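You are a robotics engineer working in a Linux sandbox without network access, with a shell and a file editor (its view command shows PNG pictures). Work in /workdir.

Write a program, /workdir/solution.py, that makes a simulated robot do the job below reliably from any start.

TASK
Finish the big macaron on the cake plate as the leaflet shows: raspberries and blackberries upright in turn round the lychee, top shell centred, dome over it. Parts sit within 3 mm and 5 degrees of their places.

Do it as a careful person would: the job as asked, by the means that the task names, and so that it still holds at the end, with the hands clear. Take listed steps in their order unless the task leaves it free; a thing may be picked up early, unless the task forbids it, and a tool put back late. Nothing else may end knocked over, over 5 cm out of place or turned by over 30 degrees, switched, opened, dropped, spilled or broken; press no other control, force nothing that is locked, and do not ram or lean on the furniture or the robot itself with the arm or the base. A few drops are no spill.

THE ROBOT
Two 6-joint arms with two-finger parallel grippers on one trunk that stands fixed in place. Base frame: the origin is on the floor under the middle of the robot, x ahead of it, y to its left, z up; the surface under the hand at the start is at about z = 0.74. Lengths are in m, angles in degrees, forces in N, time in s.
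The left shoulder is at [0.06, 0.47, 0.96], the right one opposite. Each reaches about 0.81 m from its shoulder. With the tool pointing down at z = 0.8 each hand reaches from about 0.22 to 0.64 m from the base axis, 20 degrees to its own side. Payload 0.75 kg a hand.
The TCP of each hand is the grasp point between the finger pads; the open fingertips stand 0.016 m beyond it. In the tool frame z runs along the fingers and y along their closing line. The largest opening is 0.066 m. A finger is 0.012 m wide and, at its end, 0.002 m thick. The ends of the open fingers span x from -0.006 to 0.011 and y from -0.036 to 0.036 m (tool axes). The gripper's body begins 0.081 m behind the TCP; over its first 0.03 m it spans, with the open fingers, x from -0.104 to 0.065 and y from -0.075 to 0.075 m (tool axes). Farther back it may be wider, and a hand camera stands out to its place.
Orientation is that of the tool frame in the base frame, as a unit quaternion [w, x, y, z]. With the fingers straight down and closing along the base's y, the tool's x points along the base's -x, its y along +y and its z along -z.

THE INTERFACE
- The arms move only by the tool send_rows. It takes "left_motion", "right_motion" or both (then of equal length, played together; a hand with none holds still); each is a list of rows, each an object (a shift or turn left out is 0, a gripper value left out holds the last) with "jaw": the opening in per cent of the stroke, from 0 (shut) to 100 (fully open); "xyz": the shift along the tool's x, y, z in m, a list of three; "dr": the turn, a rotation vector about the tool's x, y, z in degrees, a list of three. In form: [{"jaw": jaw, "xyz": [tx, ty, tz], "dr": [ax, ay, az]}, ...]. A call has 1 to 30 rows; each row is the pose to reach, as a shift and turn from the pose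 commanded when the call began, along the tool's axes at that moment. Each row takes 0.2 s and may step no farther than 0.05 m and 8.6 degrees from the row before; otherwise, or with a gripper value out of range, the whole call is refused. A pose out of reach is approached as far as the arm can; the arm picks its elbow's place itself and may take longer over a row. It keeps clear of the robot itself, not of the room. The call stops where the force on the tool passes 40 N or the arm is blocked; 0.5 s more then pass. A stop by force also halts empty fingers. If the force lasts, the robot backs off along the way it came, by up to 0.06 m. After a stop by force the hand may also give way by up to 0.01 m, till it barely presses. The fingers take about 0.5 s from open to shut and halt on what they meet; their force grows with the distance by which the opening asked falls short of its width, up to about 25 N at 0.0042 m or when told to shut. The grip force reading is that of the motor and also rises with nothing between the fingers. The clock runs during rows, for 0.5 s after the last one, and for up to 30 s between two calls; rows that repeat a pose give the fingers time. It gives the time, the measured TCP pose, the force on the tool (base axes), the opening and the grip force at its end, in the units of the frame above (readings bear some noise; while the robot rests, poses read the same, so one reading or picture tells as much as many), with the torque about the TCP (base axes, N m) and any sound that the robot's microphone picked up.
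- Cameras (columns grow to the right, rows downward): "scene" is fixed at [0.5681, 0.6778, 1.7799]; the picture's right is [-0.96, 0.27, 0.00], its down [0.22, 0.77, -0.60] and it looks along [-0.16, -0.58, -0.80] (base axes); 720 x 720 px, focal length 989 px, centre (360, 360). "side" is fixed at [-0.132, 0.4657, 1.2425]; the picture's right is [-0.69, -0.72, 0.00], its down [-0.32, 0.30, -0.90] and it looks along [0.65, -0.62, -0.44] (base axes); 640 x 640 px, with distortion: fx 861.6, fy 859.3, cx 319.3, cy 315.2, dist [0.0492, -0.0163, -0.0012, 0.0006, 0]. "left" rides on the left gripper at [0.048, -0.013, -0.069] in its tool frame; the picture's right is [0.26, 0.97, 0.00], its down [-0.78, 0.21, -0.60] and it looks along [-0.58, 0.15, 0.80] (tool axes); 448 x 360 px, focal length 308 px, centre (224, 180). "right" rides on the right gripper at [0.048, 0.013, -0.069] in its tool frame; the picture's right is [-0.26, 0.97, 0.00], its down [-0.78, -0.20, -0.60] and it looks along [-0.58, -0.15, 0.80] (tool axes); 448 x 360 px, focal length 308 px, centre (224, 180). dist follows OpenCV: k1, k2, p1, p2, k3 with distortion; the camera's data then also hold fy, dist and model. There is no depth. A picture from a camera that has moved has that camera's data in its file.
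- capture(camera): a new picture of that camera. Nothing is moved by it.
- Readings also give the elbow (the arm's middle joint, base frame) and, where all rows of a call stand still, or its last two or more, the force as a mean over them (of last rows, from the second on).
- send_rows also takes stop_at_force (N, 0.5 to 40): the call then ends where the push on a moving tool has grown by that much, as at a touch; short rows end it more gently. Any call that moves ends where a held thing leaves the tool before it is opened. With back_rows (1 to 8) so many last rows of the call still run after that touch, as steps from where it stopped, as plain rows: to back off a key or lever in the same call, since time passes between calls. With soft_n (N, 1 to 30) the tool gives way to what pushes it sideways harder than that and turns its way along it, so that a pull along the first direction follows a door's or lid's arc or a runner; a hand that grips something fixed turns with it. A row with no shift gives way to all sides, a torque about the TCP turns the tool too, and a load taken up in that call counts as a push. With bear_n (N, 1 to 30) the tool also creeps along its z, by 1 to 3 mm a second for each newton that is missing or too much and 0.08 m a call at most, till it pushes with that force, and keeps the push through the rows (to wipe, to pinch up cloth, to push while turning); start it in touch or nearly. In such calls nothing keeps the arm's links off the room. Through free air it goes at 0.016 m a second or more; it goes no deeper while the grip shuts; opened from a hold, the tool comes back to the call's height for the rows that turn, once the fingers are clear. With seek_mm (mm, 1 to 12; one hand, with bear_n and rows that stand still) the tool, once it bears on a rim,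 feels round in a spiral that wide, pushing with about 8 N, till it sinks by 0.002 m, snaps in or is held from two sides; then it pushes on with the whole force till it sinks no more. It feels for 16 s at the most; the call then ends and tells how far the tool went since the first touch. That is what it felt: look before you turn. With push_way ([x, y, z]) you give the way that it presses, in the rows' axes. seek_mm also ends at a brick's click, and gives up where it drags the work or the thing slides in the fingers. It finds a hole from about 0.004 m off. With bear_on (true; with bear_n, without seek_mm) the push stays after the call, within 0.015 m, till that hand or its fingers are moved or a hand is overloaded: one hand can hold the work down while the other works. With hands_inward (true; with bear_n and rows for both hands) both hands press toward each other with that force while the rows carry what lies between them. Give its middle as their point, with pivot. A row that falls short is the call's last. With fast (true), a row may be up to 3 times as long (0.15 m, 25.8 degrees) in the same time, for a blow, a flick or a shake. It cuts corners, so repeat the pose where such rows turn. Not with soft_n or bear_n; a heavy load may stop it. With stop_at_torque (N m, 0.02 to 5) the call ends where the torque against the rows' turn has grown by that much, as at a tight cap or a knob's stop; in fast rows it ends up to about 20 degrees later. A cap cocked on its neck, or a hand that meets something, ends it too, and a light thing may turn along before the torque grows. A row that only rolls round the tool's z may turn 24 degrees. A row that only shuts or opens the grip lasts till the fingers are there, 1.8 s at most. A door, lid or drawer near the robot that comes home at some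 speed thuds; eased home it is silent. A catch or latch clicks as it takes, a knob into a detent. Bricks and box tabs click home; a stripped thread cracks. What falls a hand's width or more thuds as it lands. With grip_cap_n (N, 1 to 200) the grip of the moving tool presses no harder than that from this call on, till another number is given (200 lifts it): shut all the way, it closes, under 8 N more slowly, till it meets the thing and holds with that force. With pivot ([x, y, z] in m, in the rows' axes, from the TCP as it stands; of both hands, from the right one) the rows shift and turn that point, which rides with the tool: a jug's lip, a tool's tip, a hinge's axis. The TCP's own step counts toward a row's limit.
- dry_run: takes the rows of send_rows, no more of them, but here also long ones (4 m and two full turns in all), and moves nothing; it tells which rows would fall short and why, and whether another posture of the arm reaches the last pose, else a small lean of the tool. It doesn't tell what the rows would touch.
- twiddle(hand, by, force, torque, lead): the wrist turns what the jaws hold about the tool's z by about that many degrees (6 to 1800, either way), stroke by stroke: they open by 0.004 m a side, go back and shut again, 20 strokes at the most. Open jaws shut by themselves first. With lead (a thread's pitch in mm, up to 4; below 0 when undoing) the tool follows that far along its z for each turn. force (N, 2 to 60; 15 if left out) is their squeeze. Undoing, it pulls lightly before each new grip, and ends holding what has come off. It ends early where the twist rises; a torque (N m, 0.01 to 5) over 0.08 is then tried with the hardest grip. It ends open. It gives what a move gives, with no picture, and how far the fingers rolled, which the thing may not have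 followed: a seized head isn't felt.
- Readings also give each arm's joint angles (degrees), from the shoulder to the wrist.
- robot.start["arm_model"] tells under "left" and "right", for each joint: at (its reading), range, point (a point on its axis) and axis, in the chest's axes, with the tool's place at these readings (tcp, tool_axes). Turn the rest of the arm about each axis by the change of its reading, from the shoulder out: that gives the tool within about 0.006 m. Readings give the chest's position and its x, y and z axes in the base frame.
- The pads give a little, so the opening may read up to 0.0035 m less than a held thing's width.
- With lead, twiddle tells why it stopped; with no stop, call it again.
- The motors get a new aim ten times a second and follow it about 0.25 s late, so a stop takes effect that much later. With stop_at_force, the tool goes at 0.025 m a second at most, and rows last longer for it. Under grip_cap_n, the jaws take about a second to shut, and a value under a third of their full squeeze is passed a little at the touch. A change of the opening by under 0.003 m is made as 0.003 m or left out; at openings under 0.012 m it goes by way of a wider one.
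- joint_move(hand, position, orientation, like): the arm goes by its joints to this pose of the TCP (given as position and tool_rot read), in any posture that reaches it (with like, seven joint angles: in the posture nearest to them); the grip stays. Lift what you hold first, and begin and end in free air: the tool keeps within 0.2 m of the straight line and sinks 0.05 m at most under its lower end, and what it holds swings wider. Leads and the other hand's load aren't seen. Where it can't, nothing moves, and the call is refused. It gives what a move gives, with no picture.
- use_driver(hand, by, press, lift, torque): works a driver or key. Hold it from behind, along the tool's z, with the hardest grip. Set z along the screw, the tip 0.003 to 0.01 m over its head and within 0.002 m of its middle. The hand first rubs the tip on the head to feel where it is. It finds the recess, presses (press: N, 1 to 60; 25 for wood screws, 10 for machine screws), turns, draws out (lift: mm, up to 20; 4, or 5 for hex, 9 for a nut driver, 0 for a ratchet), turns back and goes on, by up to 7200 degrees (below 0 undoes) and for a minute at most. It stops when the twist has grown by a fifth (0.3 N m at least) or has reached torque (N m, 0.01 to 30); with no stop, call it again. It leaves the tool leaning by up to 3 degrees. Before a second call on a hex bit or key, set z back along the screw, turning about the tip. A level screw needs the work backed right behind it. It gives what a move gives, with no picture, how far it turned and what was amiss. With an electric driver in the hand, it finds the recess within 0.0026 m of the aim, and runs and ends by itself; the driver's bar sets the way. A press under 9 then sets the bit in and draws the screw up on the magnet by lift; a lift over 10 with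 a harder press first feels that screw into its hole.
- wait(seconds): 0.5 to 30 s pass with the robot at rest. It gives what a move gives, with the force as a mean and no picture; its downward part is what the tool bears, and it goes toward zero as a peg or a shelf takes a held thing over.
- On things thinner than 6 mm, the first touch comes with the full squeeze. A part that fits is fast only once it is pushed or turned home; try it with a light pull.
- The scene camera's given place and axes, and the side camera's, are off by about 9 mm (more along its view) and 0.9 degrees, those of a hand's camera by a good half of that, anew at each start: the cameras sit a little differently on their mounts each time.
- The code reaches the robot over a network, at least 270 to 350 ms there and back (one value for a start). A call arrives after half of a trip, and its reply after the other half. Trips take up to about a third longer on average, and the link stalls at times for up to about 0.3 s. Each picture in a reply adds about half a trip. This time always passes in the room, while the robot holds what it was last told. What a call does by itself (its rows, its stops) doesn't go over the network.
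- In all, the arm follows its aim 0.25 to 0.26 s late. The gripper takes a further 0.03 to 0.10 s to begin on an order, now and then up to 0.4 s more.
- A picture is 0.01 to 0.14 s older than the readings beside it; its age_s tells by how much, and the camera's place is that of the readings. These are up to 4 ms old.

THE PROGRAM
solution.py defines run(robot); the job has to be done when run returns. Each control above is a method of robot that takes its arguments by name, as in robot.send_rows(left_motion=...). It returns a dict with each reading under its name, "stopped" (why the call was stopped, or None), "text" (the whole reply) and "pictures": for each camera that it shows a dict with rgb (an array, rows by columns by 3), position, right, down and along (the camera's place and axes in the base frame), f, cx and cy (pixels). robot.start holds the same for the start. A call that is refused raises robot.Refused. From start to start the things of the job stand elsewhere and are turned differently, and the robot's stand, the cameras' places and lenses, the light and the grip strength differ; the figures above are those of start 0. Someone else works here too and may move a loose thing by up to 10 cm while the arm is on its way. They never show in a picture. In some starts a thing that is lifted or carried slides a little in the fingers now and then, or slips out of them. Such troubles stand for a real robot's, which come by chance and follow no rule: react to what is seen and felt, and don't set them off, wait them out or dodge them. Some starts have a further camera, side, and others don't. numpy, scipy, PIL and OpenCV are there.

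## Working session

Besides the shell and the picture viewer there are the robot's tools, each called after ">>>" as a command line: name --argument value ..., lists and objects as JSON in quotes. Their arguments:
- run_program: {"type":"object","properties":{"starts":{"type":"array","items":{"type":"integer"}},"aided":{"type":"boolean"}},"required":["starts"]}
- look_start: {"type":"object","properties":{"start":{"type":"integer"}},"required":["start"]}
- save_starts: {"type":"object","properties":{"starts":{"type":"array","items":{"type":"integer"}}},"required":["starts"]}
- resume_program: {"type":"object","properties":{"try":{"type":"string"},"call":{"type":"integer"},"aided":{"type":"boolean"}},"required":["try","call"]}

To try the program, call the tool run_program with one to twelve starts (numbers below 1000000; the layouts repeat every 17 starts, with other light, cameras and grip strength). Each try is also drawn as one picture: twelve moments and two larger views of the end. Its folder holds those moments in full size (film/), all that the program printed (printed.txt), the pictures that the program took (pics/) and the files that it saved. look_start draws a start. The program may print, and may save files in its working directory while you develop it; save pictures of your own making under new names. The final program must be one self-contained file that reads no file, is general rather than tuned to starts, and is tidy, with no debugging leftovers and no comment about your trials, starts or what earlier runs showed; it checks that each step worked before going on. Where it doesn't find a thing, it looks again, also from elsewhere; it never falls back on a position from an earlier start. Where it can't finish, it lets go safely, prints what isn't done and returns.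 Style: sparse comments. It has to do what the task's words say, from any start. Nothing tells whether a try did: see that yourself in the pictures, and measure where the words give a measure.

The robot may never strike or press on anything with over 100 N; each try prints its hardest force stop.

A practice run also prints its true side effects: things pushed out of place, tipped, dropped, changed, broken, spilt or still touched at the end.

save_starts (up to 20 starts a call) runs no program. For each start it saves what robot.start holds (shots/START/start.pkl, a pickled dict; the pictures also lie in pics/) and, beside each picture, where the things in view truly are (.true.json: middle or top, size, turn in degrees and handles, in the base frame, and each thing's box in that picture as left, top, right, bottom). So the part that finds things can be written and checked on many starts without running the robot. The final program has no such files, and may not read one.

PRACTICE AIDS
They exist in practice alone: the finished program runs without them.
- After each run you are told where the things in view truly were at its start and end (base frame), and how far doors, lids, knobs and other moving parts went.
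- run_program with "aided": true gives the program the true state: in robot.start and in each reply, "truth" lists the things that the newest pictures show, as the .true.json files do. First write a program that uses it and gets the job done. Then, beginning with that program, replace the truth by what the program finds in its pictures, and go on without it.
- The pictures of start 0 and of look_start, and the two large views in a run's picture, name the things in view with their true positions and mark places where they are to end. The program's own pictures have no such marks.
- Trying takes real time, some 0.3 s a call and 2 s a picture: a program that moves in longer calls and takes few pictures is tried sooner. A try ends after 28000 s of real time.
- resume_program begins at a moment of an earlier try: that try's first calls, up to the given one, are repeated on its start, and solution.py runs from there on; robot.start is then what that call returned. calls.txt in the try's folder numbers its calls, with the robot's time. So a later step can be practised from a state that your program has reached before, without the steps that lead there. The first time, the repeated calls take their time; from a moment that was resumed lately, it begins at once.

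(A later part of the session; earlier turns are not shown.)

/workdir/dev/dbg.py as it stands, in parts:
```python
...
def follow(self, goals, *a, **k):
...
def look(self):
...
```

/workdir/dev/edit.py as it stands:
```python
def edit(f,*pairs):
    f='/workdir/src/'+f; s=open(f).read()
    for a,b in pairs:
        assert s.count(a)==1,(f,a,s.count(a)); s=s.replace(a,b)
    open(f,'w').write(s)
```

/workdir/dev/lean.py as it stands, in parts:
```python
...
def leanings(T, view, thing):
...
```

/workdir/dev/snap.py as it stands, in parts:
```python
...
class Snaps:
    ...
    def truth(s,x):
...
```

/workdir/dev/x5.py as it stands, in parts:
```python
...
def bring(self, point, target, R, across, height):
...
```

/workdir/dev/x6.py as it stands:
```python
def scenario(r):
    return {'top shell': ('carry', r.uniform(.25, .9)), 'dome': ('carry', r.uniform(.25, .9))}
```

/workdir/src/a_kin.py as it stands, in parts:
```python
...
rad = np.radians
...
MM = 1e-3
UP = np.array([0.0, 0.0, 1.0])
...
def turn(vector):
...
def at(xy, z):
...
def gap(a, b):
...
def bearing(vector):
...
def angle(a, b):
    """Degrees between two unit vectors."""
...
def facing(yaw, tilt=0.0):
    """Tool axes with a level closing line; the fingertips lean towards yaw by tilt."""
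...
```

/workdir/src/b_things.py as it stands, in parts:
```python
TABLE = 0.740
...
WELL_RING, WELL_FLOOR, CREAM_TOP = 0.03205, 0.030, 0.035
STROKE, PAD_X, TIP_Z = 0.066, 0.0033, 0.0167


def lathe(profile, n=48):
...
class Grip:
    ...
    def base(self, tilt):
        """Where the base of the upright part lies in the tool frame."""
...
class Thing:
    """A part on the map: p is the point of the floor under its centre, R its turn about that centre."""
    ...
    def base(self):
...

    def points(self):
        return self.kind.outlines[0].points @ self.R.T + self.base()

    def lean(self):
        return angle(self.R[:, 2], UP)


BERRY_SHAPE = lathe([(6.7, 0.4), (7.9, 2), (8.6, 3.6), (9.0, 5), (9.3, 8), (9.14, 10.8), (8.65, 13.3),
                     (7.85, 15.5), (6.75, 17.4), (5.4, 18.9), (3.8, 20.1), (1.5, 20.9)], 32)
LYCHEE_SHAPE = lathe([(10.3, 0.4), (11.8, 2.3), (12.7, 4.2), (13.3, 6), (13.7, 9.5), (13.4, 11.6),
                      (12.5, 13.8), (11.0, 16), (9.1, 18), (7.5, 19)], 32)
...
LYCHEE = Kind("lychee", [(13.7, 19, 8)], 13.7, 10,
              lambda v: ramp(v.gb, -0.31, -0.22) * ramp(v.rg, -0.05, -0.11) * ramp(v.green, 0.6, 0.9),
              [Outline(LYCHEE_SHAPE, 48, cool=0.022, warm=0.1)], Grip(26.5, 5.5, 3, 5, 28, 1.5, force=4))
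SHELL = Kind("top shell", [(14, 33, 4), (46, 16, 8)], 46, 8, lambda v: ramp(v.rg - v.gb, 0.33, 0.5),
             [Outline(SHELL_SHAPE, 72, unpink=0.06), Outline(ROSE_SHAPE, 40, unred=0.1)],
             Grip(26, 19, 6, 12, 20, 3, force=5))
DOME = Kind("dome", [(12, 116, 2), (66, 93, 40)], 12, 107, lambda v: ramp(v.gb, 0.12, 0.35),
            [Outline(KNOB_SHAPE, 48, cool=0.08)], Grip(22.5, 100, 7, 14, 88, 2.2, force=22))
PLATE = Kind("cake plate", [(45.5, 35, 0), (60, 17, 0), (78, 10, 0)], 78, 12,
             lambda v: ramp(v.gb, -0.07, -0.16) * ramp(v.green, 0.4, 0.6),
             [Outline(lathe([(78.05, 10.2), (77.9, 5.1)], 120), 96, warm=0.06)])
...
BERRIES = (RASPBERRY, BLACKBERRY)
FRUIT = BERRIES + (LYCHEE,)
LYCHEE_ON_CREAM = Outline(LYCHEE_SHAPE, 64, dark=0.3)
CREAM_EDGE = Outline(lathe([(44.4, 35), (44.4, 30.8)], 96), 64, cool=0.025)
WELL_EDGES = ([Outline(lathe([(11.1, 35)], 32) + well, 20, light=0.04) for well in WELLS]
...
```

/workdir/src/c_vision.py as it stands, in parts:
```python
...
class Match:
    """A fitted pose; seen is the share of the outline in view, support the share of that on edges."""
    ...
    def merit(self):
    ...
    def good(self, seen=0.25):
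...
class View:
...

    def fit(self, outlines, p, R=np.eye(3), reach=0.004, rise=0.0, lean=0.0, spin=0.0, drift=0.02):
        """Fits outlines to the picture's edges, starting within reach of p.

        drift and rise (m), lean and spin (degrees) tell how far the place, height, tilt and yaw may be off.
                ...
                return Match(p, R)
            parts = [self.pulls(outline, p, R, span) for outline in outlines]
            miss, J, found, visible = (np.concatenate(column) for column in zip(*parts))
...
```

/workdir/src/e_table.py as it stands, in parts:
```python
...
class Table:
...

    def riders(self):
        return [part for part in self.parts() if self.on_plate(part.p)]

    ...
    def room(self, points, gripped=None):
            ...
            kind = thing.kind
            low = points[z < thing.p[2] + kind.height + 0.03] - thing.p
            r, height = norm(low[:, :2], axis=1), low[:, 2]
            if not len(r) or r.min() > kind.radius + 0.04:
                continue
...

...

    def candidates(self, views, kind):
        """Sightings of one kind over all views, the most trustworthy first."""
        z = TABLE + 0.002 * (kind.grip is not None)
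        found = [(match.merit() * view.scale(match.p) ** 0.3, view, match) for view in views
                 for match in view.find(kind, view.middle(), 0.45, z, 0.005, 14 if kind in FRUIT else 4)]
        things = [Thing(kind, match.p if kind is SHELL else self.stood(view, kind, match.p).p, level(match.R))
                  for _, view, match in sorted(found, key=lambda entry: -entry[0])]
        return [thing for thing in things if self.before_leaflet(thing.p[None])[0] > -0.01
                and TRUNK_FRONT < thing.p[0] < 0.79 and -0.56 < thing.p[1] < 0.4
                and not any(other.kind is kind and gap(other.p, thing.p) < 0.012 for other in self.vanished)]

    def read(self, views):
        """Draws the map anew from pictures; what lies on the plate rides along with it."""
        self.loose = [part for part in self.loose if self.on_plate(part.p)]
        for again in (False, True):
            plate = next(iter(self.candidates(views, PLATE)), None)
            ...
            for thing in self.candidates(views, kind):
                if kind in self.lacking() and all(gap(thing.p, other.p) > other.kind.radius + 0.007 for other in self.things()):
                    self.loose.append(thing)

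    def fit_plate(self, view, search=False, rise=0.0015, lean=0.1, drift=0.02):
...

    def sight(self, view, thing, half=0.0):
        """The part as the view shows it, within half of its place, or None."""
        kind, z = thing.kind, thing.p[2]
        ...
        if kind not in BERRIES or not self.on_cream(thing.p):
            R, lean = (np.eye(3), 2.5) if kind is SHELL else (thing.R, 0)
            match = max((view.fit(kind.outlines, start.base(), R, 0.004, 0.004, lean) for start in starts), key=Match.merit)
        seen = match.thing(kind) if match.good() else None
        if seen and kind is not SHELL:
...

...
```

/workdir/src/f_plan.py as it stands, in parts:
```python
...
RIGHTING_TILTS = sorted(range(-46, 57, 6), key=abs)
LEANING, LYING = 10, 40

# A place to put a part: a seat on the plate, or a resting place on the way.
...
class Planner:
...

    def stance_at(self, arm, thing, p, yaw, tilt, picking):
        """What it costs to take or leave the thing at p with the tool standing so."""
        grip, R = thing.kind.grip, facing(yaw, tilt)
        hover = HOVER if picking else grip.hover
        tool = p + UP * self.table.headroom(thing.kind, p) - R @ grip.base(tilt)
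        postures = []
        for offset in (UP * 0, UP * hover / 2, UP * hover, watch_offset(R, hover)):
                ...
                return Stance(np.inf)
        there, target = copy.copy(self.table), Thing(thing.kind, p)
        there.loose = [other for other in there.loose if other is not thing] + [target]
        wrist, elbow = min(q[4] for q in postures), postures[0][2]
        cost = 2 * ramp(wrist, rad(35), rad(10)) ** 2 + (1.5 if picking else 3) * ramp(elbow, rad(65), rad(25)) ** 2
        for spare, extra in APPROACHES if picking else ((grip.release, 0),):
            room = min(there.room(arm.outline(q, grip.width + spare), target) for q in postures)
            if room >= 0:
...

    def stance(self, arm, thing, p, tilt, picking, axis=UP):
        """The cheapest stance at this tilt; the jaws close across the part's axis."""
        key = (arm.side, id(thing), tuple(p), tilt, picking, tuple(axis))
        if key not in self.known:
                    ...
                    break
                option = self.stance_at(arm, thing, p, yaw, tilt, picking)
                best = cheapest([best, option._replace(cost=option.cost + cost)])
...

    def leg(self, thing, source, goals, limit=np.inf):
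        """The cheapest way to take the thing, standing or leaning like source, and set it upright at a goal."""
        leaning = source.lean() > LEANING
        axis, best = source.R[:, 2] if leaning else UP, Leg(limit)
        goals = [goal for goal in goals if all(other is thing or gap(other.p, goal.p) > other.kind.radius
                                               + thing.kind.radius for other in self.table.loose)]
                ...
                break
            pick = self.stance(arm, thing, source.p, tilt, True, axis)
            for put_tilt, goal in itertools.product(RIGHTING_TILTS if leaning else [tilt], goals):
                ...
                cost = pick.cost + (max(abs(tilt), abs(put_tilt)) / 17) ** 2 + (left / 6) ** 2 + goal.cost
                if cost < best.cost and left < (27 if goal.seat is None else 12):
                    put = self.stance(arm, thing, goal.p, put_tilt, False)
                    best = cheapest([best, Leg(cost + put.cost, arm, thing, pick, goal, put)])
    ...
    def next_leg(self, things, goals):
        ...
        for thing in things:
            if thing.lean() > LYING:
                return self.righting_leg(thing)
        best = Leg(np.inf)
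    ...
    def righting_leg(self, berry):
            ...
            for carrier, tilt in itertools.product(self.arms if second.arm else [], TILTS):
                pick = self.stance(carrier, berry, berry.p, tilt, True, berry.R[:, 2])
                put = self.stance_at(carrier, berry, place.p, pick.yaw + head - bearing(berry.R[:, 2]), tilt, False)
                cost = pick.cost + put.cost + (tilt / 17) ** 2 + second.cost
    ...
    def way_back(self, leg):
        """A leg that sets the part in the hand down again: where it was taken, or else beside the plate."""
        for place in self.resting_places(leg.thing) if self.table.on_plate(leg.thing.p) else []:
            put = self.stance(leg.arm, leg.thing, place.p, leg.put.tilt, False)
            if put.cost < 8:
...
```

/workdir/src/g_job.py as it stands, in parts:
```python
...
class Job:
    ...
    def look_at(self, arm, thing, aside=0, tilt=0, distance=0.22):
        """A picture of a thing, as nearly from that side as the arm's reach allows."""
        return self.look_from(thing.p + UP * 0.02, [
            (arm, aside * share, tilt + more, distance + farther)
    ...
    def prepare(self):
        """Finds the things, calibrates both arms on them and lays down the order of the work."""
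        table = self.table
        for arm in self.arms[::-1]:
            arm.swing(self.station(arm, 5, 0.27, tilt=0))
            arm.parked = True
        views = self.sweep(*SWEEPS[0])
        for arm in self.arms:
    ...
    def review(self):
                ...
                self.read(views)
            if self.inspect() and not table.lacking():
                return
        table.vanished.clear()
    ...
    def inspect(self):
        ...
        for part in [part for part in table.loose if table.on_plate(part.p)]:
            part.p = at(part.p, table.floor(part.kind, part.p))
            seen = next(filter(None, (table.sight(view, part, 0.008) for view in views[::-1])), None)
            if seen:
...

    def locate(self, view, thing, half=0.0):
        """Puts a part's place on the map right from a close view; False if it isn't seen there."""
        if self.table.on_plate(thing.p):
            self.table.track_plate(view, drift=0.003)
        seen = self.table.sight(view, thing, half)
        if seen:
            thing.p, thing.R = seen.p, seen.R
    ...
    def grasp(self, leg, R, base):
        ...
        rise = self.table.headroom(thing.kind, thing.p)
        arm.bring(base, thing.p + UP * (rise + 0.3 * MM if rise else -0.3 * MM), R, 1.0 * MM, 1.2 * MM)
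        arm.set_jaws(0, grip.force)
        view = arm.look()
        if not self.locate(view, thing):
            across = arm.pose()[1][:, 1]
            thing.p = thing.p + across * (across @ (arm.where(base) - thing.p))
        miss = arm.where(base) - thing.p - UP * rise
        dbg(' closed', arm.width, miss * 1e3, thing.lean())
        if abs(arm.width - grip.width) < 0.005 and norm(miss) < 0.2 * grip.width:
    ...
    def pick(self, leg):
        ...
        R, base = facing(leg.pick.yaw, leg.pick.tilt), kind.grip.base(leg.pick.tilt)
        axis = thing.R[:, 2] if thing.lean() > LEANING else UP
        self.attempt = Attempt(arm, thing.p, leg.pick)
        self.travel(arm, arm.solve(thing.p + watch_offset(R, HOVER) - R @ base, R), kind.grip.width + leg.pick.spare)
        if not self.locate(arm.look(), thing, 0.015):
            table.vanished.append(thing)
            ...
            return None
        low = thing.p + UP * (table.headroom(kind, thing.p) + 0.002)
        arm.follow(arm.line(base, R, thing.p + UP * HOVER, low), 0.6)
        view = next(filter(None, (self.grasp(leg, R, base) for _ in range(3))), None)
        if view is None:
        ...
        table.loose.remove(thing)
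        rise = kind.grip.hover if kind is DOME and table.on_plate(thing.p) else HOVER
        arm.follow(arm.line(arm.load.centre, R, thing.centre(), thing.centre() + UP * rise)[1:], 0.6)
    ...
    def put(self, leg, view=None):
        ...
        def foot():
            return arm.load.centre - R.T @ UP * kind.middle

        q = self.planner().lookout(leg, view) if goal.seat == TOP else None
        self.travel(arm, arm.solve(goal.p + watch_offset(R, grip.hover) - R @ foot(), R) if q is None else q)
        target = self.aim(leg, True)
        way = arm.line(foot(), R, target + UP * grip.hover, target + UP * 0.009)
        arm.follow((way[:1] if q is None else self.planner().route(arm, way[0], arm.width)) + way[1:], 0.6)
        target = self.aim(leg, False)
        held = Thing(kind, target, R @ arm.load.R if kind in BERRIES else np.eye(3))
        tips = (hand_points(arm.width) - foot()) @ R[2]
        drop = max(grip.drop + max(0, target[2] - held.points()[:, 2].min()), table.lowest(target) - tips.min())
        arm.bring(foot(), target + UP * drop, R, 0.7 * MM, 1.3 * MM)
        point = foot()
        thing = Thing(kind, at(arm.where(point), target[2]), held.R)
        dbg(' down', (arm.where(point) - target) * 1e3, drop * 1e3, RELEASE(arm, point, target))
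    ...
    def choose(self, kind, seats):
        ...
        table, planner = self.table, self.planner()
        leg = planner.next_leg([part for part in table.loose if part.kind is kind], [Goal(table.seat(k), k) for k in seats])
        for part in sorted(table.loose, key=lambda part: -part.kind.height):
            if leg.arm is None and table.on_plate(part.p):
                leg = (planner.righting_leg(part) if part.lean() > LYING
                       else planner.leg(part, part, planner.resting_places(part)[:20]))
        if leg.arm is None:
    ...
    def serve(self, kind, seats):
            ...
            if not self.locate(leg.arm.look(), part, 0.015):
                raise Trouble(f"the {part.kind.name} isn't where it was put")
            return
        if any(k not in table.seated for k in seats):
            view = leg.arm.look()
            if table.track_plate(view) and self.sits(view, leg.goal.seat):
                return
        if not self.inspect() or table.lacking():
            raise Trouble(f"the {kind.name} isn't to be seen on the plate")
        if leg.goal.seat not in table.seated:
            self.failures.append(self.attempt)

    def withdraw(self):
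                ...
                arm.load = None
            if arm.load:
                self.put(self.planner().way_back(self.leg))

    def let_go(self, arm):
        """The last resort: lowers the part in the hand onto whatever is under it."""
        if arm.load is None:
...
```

```bash
cd /workdir; cp -r src /tmp/src_019; python3 - <<'E'
exec(open('dev/edit.py').read())
edit('b_things.py',('''    def points(self):
        return self.kind.outlines[0].points @ self.R.T + self.base()
''','''    def anchor(self):
        """Where an upright part would stand that is gripped at the same spot."""
        grip = self.kind.grip
        return self.p + (self.R[:, 2] - UP) * max(0.0, grip.low + grip.depth - self.kind.middle)

    def points(self):
        return self.kind.outlines[0].points @ self.R.T + self.base()

    def hull(self):
        return self.kind.hull @ self.R.T + self.base()
'''),('''FRUIT = BERRIES + (LYCHEE,)
''','''FRUIT = BERRIES + (LYCHEE,)
LIDS = (SHELL, DOME)
'''))
edit('c_vision.py',('''    def fit(self, outlines, p, R=np.eye(3), reach=0.004, rise=0.0, lean=0.0, spin=0.0, drift=0.02):
        """Fits outlines to the picture's edges, starting within reach of p.
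''','''    def fit(self, outlines, p, R=np.eye(3), reach=0.004, rise=0.0, lean=0.0, spin=0.0, drift=0.02, others=()):
        """Fits outlines to the edges in this view and the others, starting within reach of p.
'''),('''parts = [self.pulls(outline, p, R, span) for outline in outlines]''','''parts = [view.pulls(outline, p, R, span) for view in (self, *others) for outline in outlines]'''))
edit('e_table.py',('''    def riders(self):
''','''    def at_plate(self, part):
        return self.on_plate(part.p, PLATE.radius + part.kind.radius)

    def stray_lids(self):
        """What has come down on the plate amiss, and has to come off so that the rest can be checked."""
        return [part for part in self.loose if part.kind is DOME and self.at_plate(part)
                or part.kind is SHELL and 0.006 < gap(part.p, self.plate.p) < PLATE.radius]

    def riders(self):
'''),('''            low = points[z < thing.p[2] + kind.height + 0.03] - thing.p
''','''            low = points[z < thing.p[2] + kind.height + 0.03]
            low = (low - thing.base()) @ thing.R if kind in LIDS else low - thing.p
'''),('''    def candidates(self, views, kind):
        """Sightings of one kind over all views, the most trustworthy first."""
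        z = TABLE + 0.002 * (kind.grip is not None)
        found = [(match.merit() * view.scale(match.p) ** 0.3, view, match) for view in views
                 for match in view.find(kind, view.middle(), 0.45, z, 0.005, 14 if kind in FRUIT else 4)]
        things = [Thing(kind, match.p if kind is SHELL else self.stood(view, kind, match.p).p, level(match.R))
                  for _, view, match in sorted(found, key=lambda entry: -entry[0])]
        return [thing for thing in things if self.before_leaflet(thing.p[None])[0] > -0.01
''','''    def leanings(self, view, kind, p):
        """The poses, on the line of sight to p, in which a lid may rest on the plate or lean against it."""
        outward = turn(UP * rad(bearing(p - self.plate.p)))
        for lean, floor in [(0, self.floor(kind, self.plate.p))] + [(rad(lean), TABLE) for lean in (0, 12, 24, 34)]:
            z = floor + kind.middle * np.cos(lean) + kind.radius * np.sin(lean)
            yield Thing(kind, view.slide(p + UP * kind.middle, z) - UP * kind.middle, outward @ turn([0, lean, 0]))

    def fit_lid(self, view, kind, centre, half):
        """The best fit of a lid, upright or leaning, within half of a centre near the plate."""
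        fits = (view.fit(kind.outlines, pose.base(), pose.R, 0.3 * kind.blob + MM, 0.006, 6)
                for p in view.blobs(kind, centre, half, TABLE + 0.012, 3) for pose in self.leanings(view, kind, p))
        return max((match for match in fits if match.good(0.4) and view.coloured(kind, match.thing(kind).p) > 0.4),
                   key=Match.merit, default=None)

    def sightings(self, view, kind):
        """The things of one kind that a view shows, each with its fit."""
        z = TABLE + 0.002 * (kind.grip is not None)
        for match in view.find(kind, view.middle(), 0.45, z, 0.005, 14 if kind in FRUIT else 4):
            thing = Thing(kind, match.p if kind is SHELL else self.stood(view, kind, match.p).p, level(match.R))
            if not (kind in LIDS and self.at_plate(thing)):
                yield thing, match
        match = kind in LIDS and self.plate and self.fit_lid(view, kind, self.plate.p, PLATE.radius + kind.radius + 0.01)
        if match and self.on_plate(match.thing(kind).p, PLATE.radius + kind.radius + 0.01):
            yield match.thing(kind), match

    def candidates(self, views, kind):
        """Sightings of one kind over all views, the most trustworthy first."""
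        found = [(match.merit() * view.scale(match.p) ** 0.3, thing)
                 for view in views for thing, match in self.sightings(view, kind)]
        things = [thing for _, thing in sorted(found, key=lambda entry: -entry[0])]
        return [thing for thing in things if self.before_leaflet(thing.p[None])[0] > -0.01
'''),('''        """Draws the map anew from pictures; what lies on the plate rides along with it."""
        self.loose = [part for part in self.loose if self.on_plate(part.p)]
''','''        """Draws the map anew from pictures; the fruit on the plate rides along with it."""
        self.loose = [part for part in self.loose if part.kind in FRUIT and self.on_plate(part.p)]
'''),('''                if kind in self.lacking() and all(gap(thing.p, other.p) > other.kind.radius + 0.007 for other in self.things()):
                    self.loose.append(thing)
''','''                if kind in self.lacking() and (kind in LIDS or all(gap(thing.p, other.p) > other.kind.radius + 0.007
                                                                   for other in self.things())):
                    self.loose.append(thing)
'''),('''    def sight(self, view, thing, half=0.0):
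''','''    def sight(self, view, thing, half=0.0, reach=0.004):
'''),('''            R, lean = (np.eye(3), 2.5) if kind is SHELL else (thing.R, 0)
            match = max((view.fit(kind.outlines, start.base(), R, 0.004, 0.004, lean) for start in starts), key=Match.merit)
''','''            R, lean = np.eye(3) if kind is SHELL and thing.lean() < 4 else thing.R, 2.5 * (kind is SHELL)
            match = max((view.fit(kind.outlines, start.base(), R, reach, reach, lean) for start in starts), key=Match.merit)
'''))
edit('f_plan.py',('''    def stance_at(self, arm, thing, p, yaw, tilt, picking):
        """What it costs to take or leave the thing at p with the tool standing so."""
        grip, R = thing.kind.grip, facing(yaw, tilt)
        hover = HOVER if picking else grip.hover
        tool = p + UP * self.table.headroom(thing.kind, p) - R @ grip.base(tilt)
''','''    def stance_at(self, arm, thing, pose, yaw, tilt, picking):
        """What it costs to take or leave the thing in that pose with the tool standing so."""
        grip, R = thing.kind.grip, facing(yaw, tilt)
        hover = HOVER if picking else grip.hover
        tool = pose.anchor() + UP * self.table.headroom(thing.kind, pose.p) - R @ grip.base(tilt)
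'''),('''        there, target = copy.copy(self.table), Thing(thing.kind, p)
        there.loose = [other for other in there.loose if other is not thing] + [target]
''','''        there = copy.copy(self.table)
        there.loose = [other for other in there.loose if other is not thing] + [pose]
'''),('''grip.width + spare), target) for''','''grip.width + spare), pose) for'''),
('''    def stance(self, arm, thing, p, tilt, picking, axis=UP):
        """The cheapest stance at this tilt; the jaws close across the part's axis."""
        key''','''    def stance(self, arm, thing, pose, tilt, picking):
        """The cheapest stance at this tilt; the jaws close across the part's axis."""
        p, axis = pose.p, pose.axis()
        key'''),('''self.stance_at(arm, thing, p, yaw, tilt, picking)''','''self.stance_at(arm, thing, pose, yaw, tilt, picking)'''),
('''        leaning = source.lean() > LEANING
        axis, best = source.R[:, 2] if leaning else UP, Leg(limit)
''','''        leaning, axis, best = source.lean() > LEANING, source.axis(), Leg(limit)
'''),('''self.stance(arm, thing, source.p, tilt, True, axis)''','''self.stance(arm, thing, source, tilt, True)'''),
('''left < (27 if goal.seat is None else 12):
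                    put = self.stance(arm, thing, goal.p, put_tilt, False)''','''left < (27 if goal.seat is None and thing.kind in BERRIES else 12):
                    put = self.stance(arm, thing, Thing(thing.kind, goal.p), put_tilt, False)'''),
('''                pick = self.stance(carrier, berry, berry.p, tilt, True, berry.R[:, 2])
                put = self.stance_at(carrier, berry, place.p, pick.yaw''','''                pick = self.stance(carrier, berry, berry, tilt, True)
                put = self.stance_at(carrier, berry, laid, pick.yaw'''),
('''self.stance(leg.arm, leg.thing, place.p, leg.put.tilt, False)''','''self.stance(leg.arm, leg.thing, Thing(leg.thing.kind, place.p), leg.put.tilt, False)'''),
('''if self.table.on_plate(leg.thing.p) else []:''','''if self.table.at_plate(leg.thing) else []:'''),
('''        if arm.load:
            load = arm.carried(q)
            points = np.vstack([points, load.kind.hull @ load.R.T + load.base()])
        return self.table.room(points)
''','''        return self.table.room(np.vstack([points, arm.carried(q).hull()]) if arm.load else points)
'''),('''LEANING, LYING = 10, 40
''',''),
('''            if thing.lean() > LYING:
''','''            if thing.kind in BERRIES and thing.lean() > LYING:
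'''))
edit('b_things.py',('''    def lean(self):
        return angle(self.R[:, 2], UP)
''','''    def lean(self):
        return angle(self.R[:, 2], UP)

    def axis(self):
        """Its axis, as far as the grip has to allow for it."""
        return self.R[:, 2] if self.lean() > LEANING else UP
'''),('''STROKE, PAD_X, TIP_Z = 0.066, 0.0033, 0.0167
''','''STROKE, PAD_X, TIP_Z = 0.066, 0.0033, 0.0167
LEANING, LYING = 10, 40
'''))
edit('g_job.py',('''self.look_from(thing.p + UP * 0.02, [''','''self.look_from(thing.p + UP * max(0.02, thing.kind.middle), ['''),
('''            if self.inspect() and not table.lacking():
''','''            if DOME not in table.lacking() and self.inspect() and not table.lacking():
'''),('''        table = self.table
        for kind, seats in self.undone()[:1]:
''','''        table = self.table
        if any(part.kind is DOME for part in table.stray_lids()):
            return True
        for kind, seats in self.undone()[:1]:
'''),('''            part.p = at(part.p, table.floor(part.kind, part.p))
''','''            part.p = at(part.p, table.floor(part.kind, part.p)) if part.kind in FRUIT else part.p
'''),('''    def locate(self, view, thing, half=0.0):
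''','''    def study(self, dome):
        """Measures from several sides how the dome leans where it has come down on the plate."""
        table, arm = self.table, self.nearest(dome.p)[0]
        views = [view for aside in (0, 50, -50) for view in self.look_at(arm, dome, aside, -10, 0.16)]
        fits = [view.fit(DOME.outlines, pose.base(), pose.R, 0.004, 0.006, 6, others=[v for v in views if v is not view])
                for view in views for rough in filter(None, [table.fit_lid(view, DOME, dome.p, 0.04)])
                for pose in table.leanings(view, DOME, rough.thing(DOME).p)]
        match = max(fits, key=Match.merit, default=None)
        if not (match and match.good()):
            table.vanished.append(dome)
            raise Trouble("the dome isn't where it was")
        dome.p, dome.R = match.thing(DOME).p, match.R
        dbg('study', dome.p, dome.lean(), match.seen, match.support, TAP.truth and [(t['centre'], t['tilt']) for t in TAP.truth if t['name'] == 'cake dome'])

    def locate(self, view, thing, half=0.0, reach=0.004):
'''),('''self.table.sight(view, thing, half)
''','''self.table.sight(view, thing, half, reach)
'''),('''        arm.bring(base, thing.p + UP * (rise''','''        arm.bring(base, thing.anchor() + UP * (rise'''),
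('''        view = arm.look()
        if not self.locate(view, thing):
            across = arm.pose()[1][:, 1]
            thing.p = thing.p + across * (across @ (arm.where(base) - thing.p))
        miss = arm.where(base) - thing.p - UP * rise
''','''        view, across = arm.look(), arm.pose()[1][:, 1]
        thing.p = thing.p + across * (across @ (arm.where(base) - thing.anchor()))
        if not self.locate(view, thing, reach=0.0013):
            self.locate(view, thing)
        miss = arm.where(base) - thing.anchor() - UP * rise
'''),('''        axis = thing.R[:, 2] if thing.lean() > LEANING else UP
        self.attempt = Attempt(arm, thing.p, leg.pick)
        self.travel(arm, arm.solve(thing.p + watch_offset(R, HOVER) - R @ base, R), kind.grip.width + leg.pick.spare)
''','''        axis, self.attempt = thing.axis(), Attempt(arm, thing.p, leg.pick)
        hover = thing.anchor() + watch_offset(R, HOVER)
        self.travel(arm, arm.solve(hover - R @ base, R), kind.grip.width + leg.pick.spare)
'''),('''        low = thing.p + UP * (table.headroom(kind, thing.p) + 0.002)
        arm.follow(arm.line(base, R, thing.p + UP * HOVER, low), 0.6)
''','''        low = thing.anchor() + UP * (table.headroom(kind, thing.p) + 0.002)
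        arm.follow(arm.line(base, R, thing.anchor() + UP * HOVER, low), 0.6)
'''),('''kind is DOME and table.on_plate(thing.p) else HOVER''','''kind is DOME and table.at_plate(thing) else HOVER'''),
('''        way = arm.line(foot(), R, target + UP * grip.hover, target + UP * 0.009)
''','''        way = arm.line(foot(), R, target + UP * grip.hover, target + UP * (0.009 + overhang()))
'''),('''            return arm.load.centre - R.T @ UP * kind.middle

''','''            return arm.load.centre - R.T @ UP * kind.middle

        def overhang():
            """How far the lowest point of a leaning part lies under its foot."""
            held = Thing(kind, np.zeros(3), R @ arm.load.R)
            if kind in BERRIES:
                return max(0.0, -held.points()[:, 2].min())
            return -held.hull()[:, 2].min() if held.lean() > 5 else 0.0

'''),('''        held = Thing(kind, target, R @ arm.load.R if kind in BERRIES else np.eye(3))
''',''),('''grip.drop + max(0, target[2] - held.points()[:, 2].min()), ''','''grip.drop + overhang(), '''),
('''target[2]), held.R)''','''target[2]), R @ arm.load.R if kind in BERRIES else np.eye(3))'''),
('''        leg = planner.next_leg([part for part in table.loose if part.kind is kind], [Goal(table.seat(k), k) for k in seats])
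        for part in sorted(table.loose, key=lambda part: -part.kind.height):
            if leg.arm is None and table.on_plate(part.p):
                leg = (planner.righting_leg(part) if part.lean() > LYING
''','''        parts = [] if table.stray_lids() else [part for part in table.loose if part.kind is kind]
        leg = planner.next_leg(parts, [Goal(table.seat(k), k) for k in seats])
        for part in sorted(table.loose, key=lambda part: -part.kind.height):
            if leg.arm is None and table.at_plate(part):
                leg = (planner.righting_leg(part) if part.kind in BERRIES and part.lean() > LYING
'''),('''        table = self.table
        self.leg = leg''','''        table = self.table
        for dome in [part for part in table.stray_lids() if part.kind is DOME]:
            self.study(dome)
        self.leg = leg'''),('''isn't where it was put")
            return
        if any(k not in table.seated for k in seats):
''','''isn't where it was put")
            if not table.at_plate(leg.thing):
                return
        elif any(k not in table.seated for k in seats):
'''),('''            raise Trouble(f"the {kind.name} isn't to be seen on the plate")
        if leg.goal.seat not in table.seated:
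''','''            raise Trouble("not all parts are to be seen on the plate")
        if leg.goal.seat is not None and leg.goal.seat not in table.seated:
'''))
E
./mk.sh dev/dbg.py dev/x5.py dev/x6.py; cat > dev/lean2.py <<'E'
exec(open('/workdir/dev/snap.py').read())
_d=dbg
def dbg(*a): pass
for s,a in [(64,322),(66,432),(67,508),(68,440),(70,398),(69,358),(62,430),(65,276),(62,358),(67,401),(63,338),(61,289),(61,340)]:
    S=Snaps(f'020_start{s}'); xs=[x for x in S.snaps if x['n']>a][:7]; T=S.table(xs[0]); t0=time.time()
    T.read([S.view(x) for x in xs]); tr={}
    for x in xs: tr.update({t['name']:t for t in S.truth(x)})
    print(s,a,'%.1fs'%(time.time()-t0),[k.name for k in T.lacking()],[(t.kind.name,((t.p-T.plate.p)*1e3).round(),round(t.lean())) for t in T.loose],'stray',len(T.stray_lids()))
    for t in T.loose:
        if T.at_plate(t):
            arms=list(S.arms.values()); P=Planner(T,arms,[]); t0=time.time(); pl=P.resting_places(t)
            leg=P.leg(t,t,pl[:20]) if t in T.stray_lids() else P.next_leg([t],[Goal(T.seat(TOP),TOP)])
            print('    ',len(pl),'%.1fs'%(time.time()-t0),leg.cost,leg.arm and (leg.arm.side,np.round(leg.pick,1),np.round(leg.put,1),leg.goal.p))
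E
python3 dev/lean2.py
```

```text
64 322 2.3s [] [('dome', array([ 53., -44.,   8.]), 21)] stray 1
     11 0.5s 15.195057235398668 ('right', array([  2.3, 116.8,   8. ,   0. ]), array([  0. ,  16.5, -10. ,   0. ]), array([ 0.5 , -0.34,  0.74]))
66 432 2.2s [] [('dome', array([ 13., -62.,  10.]), 23)] stray 1
     20 0.6s 14.651378430451624 ('right', array([ 1.7, 93.6, 14. ,  0. ]), array([  0. ,  21.1, -10. ,   0. ]), array([ 0.5 , -0.3 ,  0.74]))
67 508 2.3s [] [('dome', array([  -8., -116.,   11.]), 32)] stray 1
     27 0.6s 14.018556984955204 ('right', array([ 0.9, 81.3, 14. ,  0. ]), array([  0. ,  27.7, -16. ,   0. ]), array([ 0.46, -0.26,  0.74]))
68 440 2.3s [] [('dome', array([11., -9., -3.]), 1)] stray 1
     29 0.3s 12.31139477463624 ('right', array([ 0.2, 40.3,  6. ,  0. ]), array([ 0. , 25.5,  6. ,  0. ]), array([ 0.5 , -0.26,  0.74]))
70 398 2.2s [] [('dome', array([ -6., -11.,   4.]), 2)] stray 1
     15 0.2s 12.0 ('right', array([ 0. , 45.8,  0. ,  0. ]), array([ 0. , 36.9,  0. ,  0. ]), array([ 0.34, -0.26,  0.74]))
69 358 2.4s [] [('dome', array([12., 11., -1.]), 1)] stray 1
     41 0.3s 12.586632234224046 ('right', array([ 0.1, 47.5, 12. ,  0. ]), array([ 0. , 63.9, 12. ,  0. ]), array([0.3 , 0.02, 0.74]))
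62 430 2.1s ['dome'] [] stray 0
65 276 2.4s [] [('top shell', array([-79., -38.,  17.]), 24), ('dome', array([ 144., -305.,    0.]), 0)] stray 0
     31 0.8s 3.287907674912442 ('left', array([   2.5, -143. ,  -10. ,    0. ]), array([  0.1, -50.2,  14. ,   0. ]), array([0.4203, 0.0376, 0.791 ]))
62 358 2.5s [] [('top shell', array([-97.,   8.,  11.]), 12), ('dome', array([ 147., -207.,    0.]), 0)] stray 0
     12 0.3s 1.1895461409850583 ('right', array([0.8, 6.7, 8. , 0. ]), array([ 0.1, 45.1, -4. ,  0. ]), array([ 0.4185, -0.1098,  0.791 ]))
67 401 2.6s [] [('top shell', array([-92.,  24.,  12.]), 12), ('dome', array([ -88., -261.,    0.]), 0)] stray 0
     22 0.6s 3.472028326292479 ('right', array([ 1.1, -3.7, 14. ,  0. ]), array([ 0.8, 42.1,  8. ,  0. ]), array([ 0.5053, -0.0678,  0.791 ]))
63 338 2.5s [] [('top shell', array([  54., -104.,    6.]), 7), ('dome', array([  84., -230.,    0.]), 0)] stray 0
     20 0.6s 3.0211384596490807 ('right', array([ 1.5, 41.7, 17. ,  0. ]), array([ 0.5, 46.3, 17. ,  0. ]), array([ 0.492 , -0.0177,  0.791 ]))
61 289 2.4s [] [('top shell', array([ -46., -158.,    4.]), 0), ('dome', array([ 127., -219.,    0.]), 0)] stray 0
61 340 2.1s [] [('dome', array([ 110., -172.,    0.]), 0)] stray 0
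```

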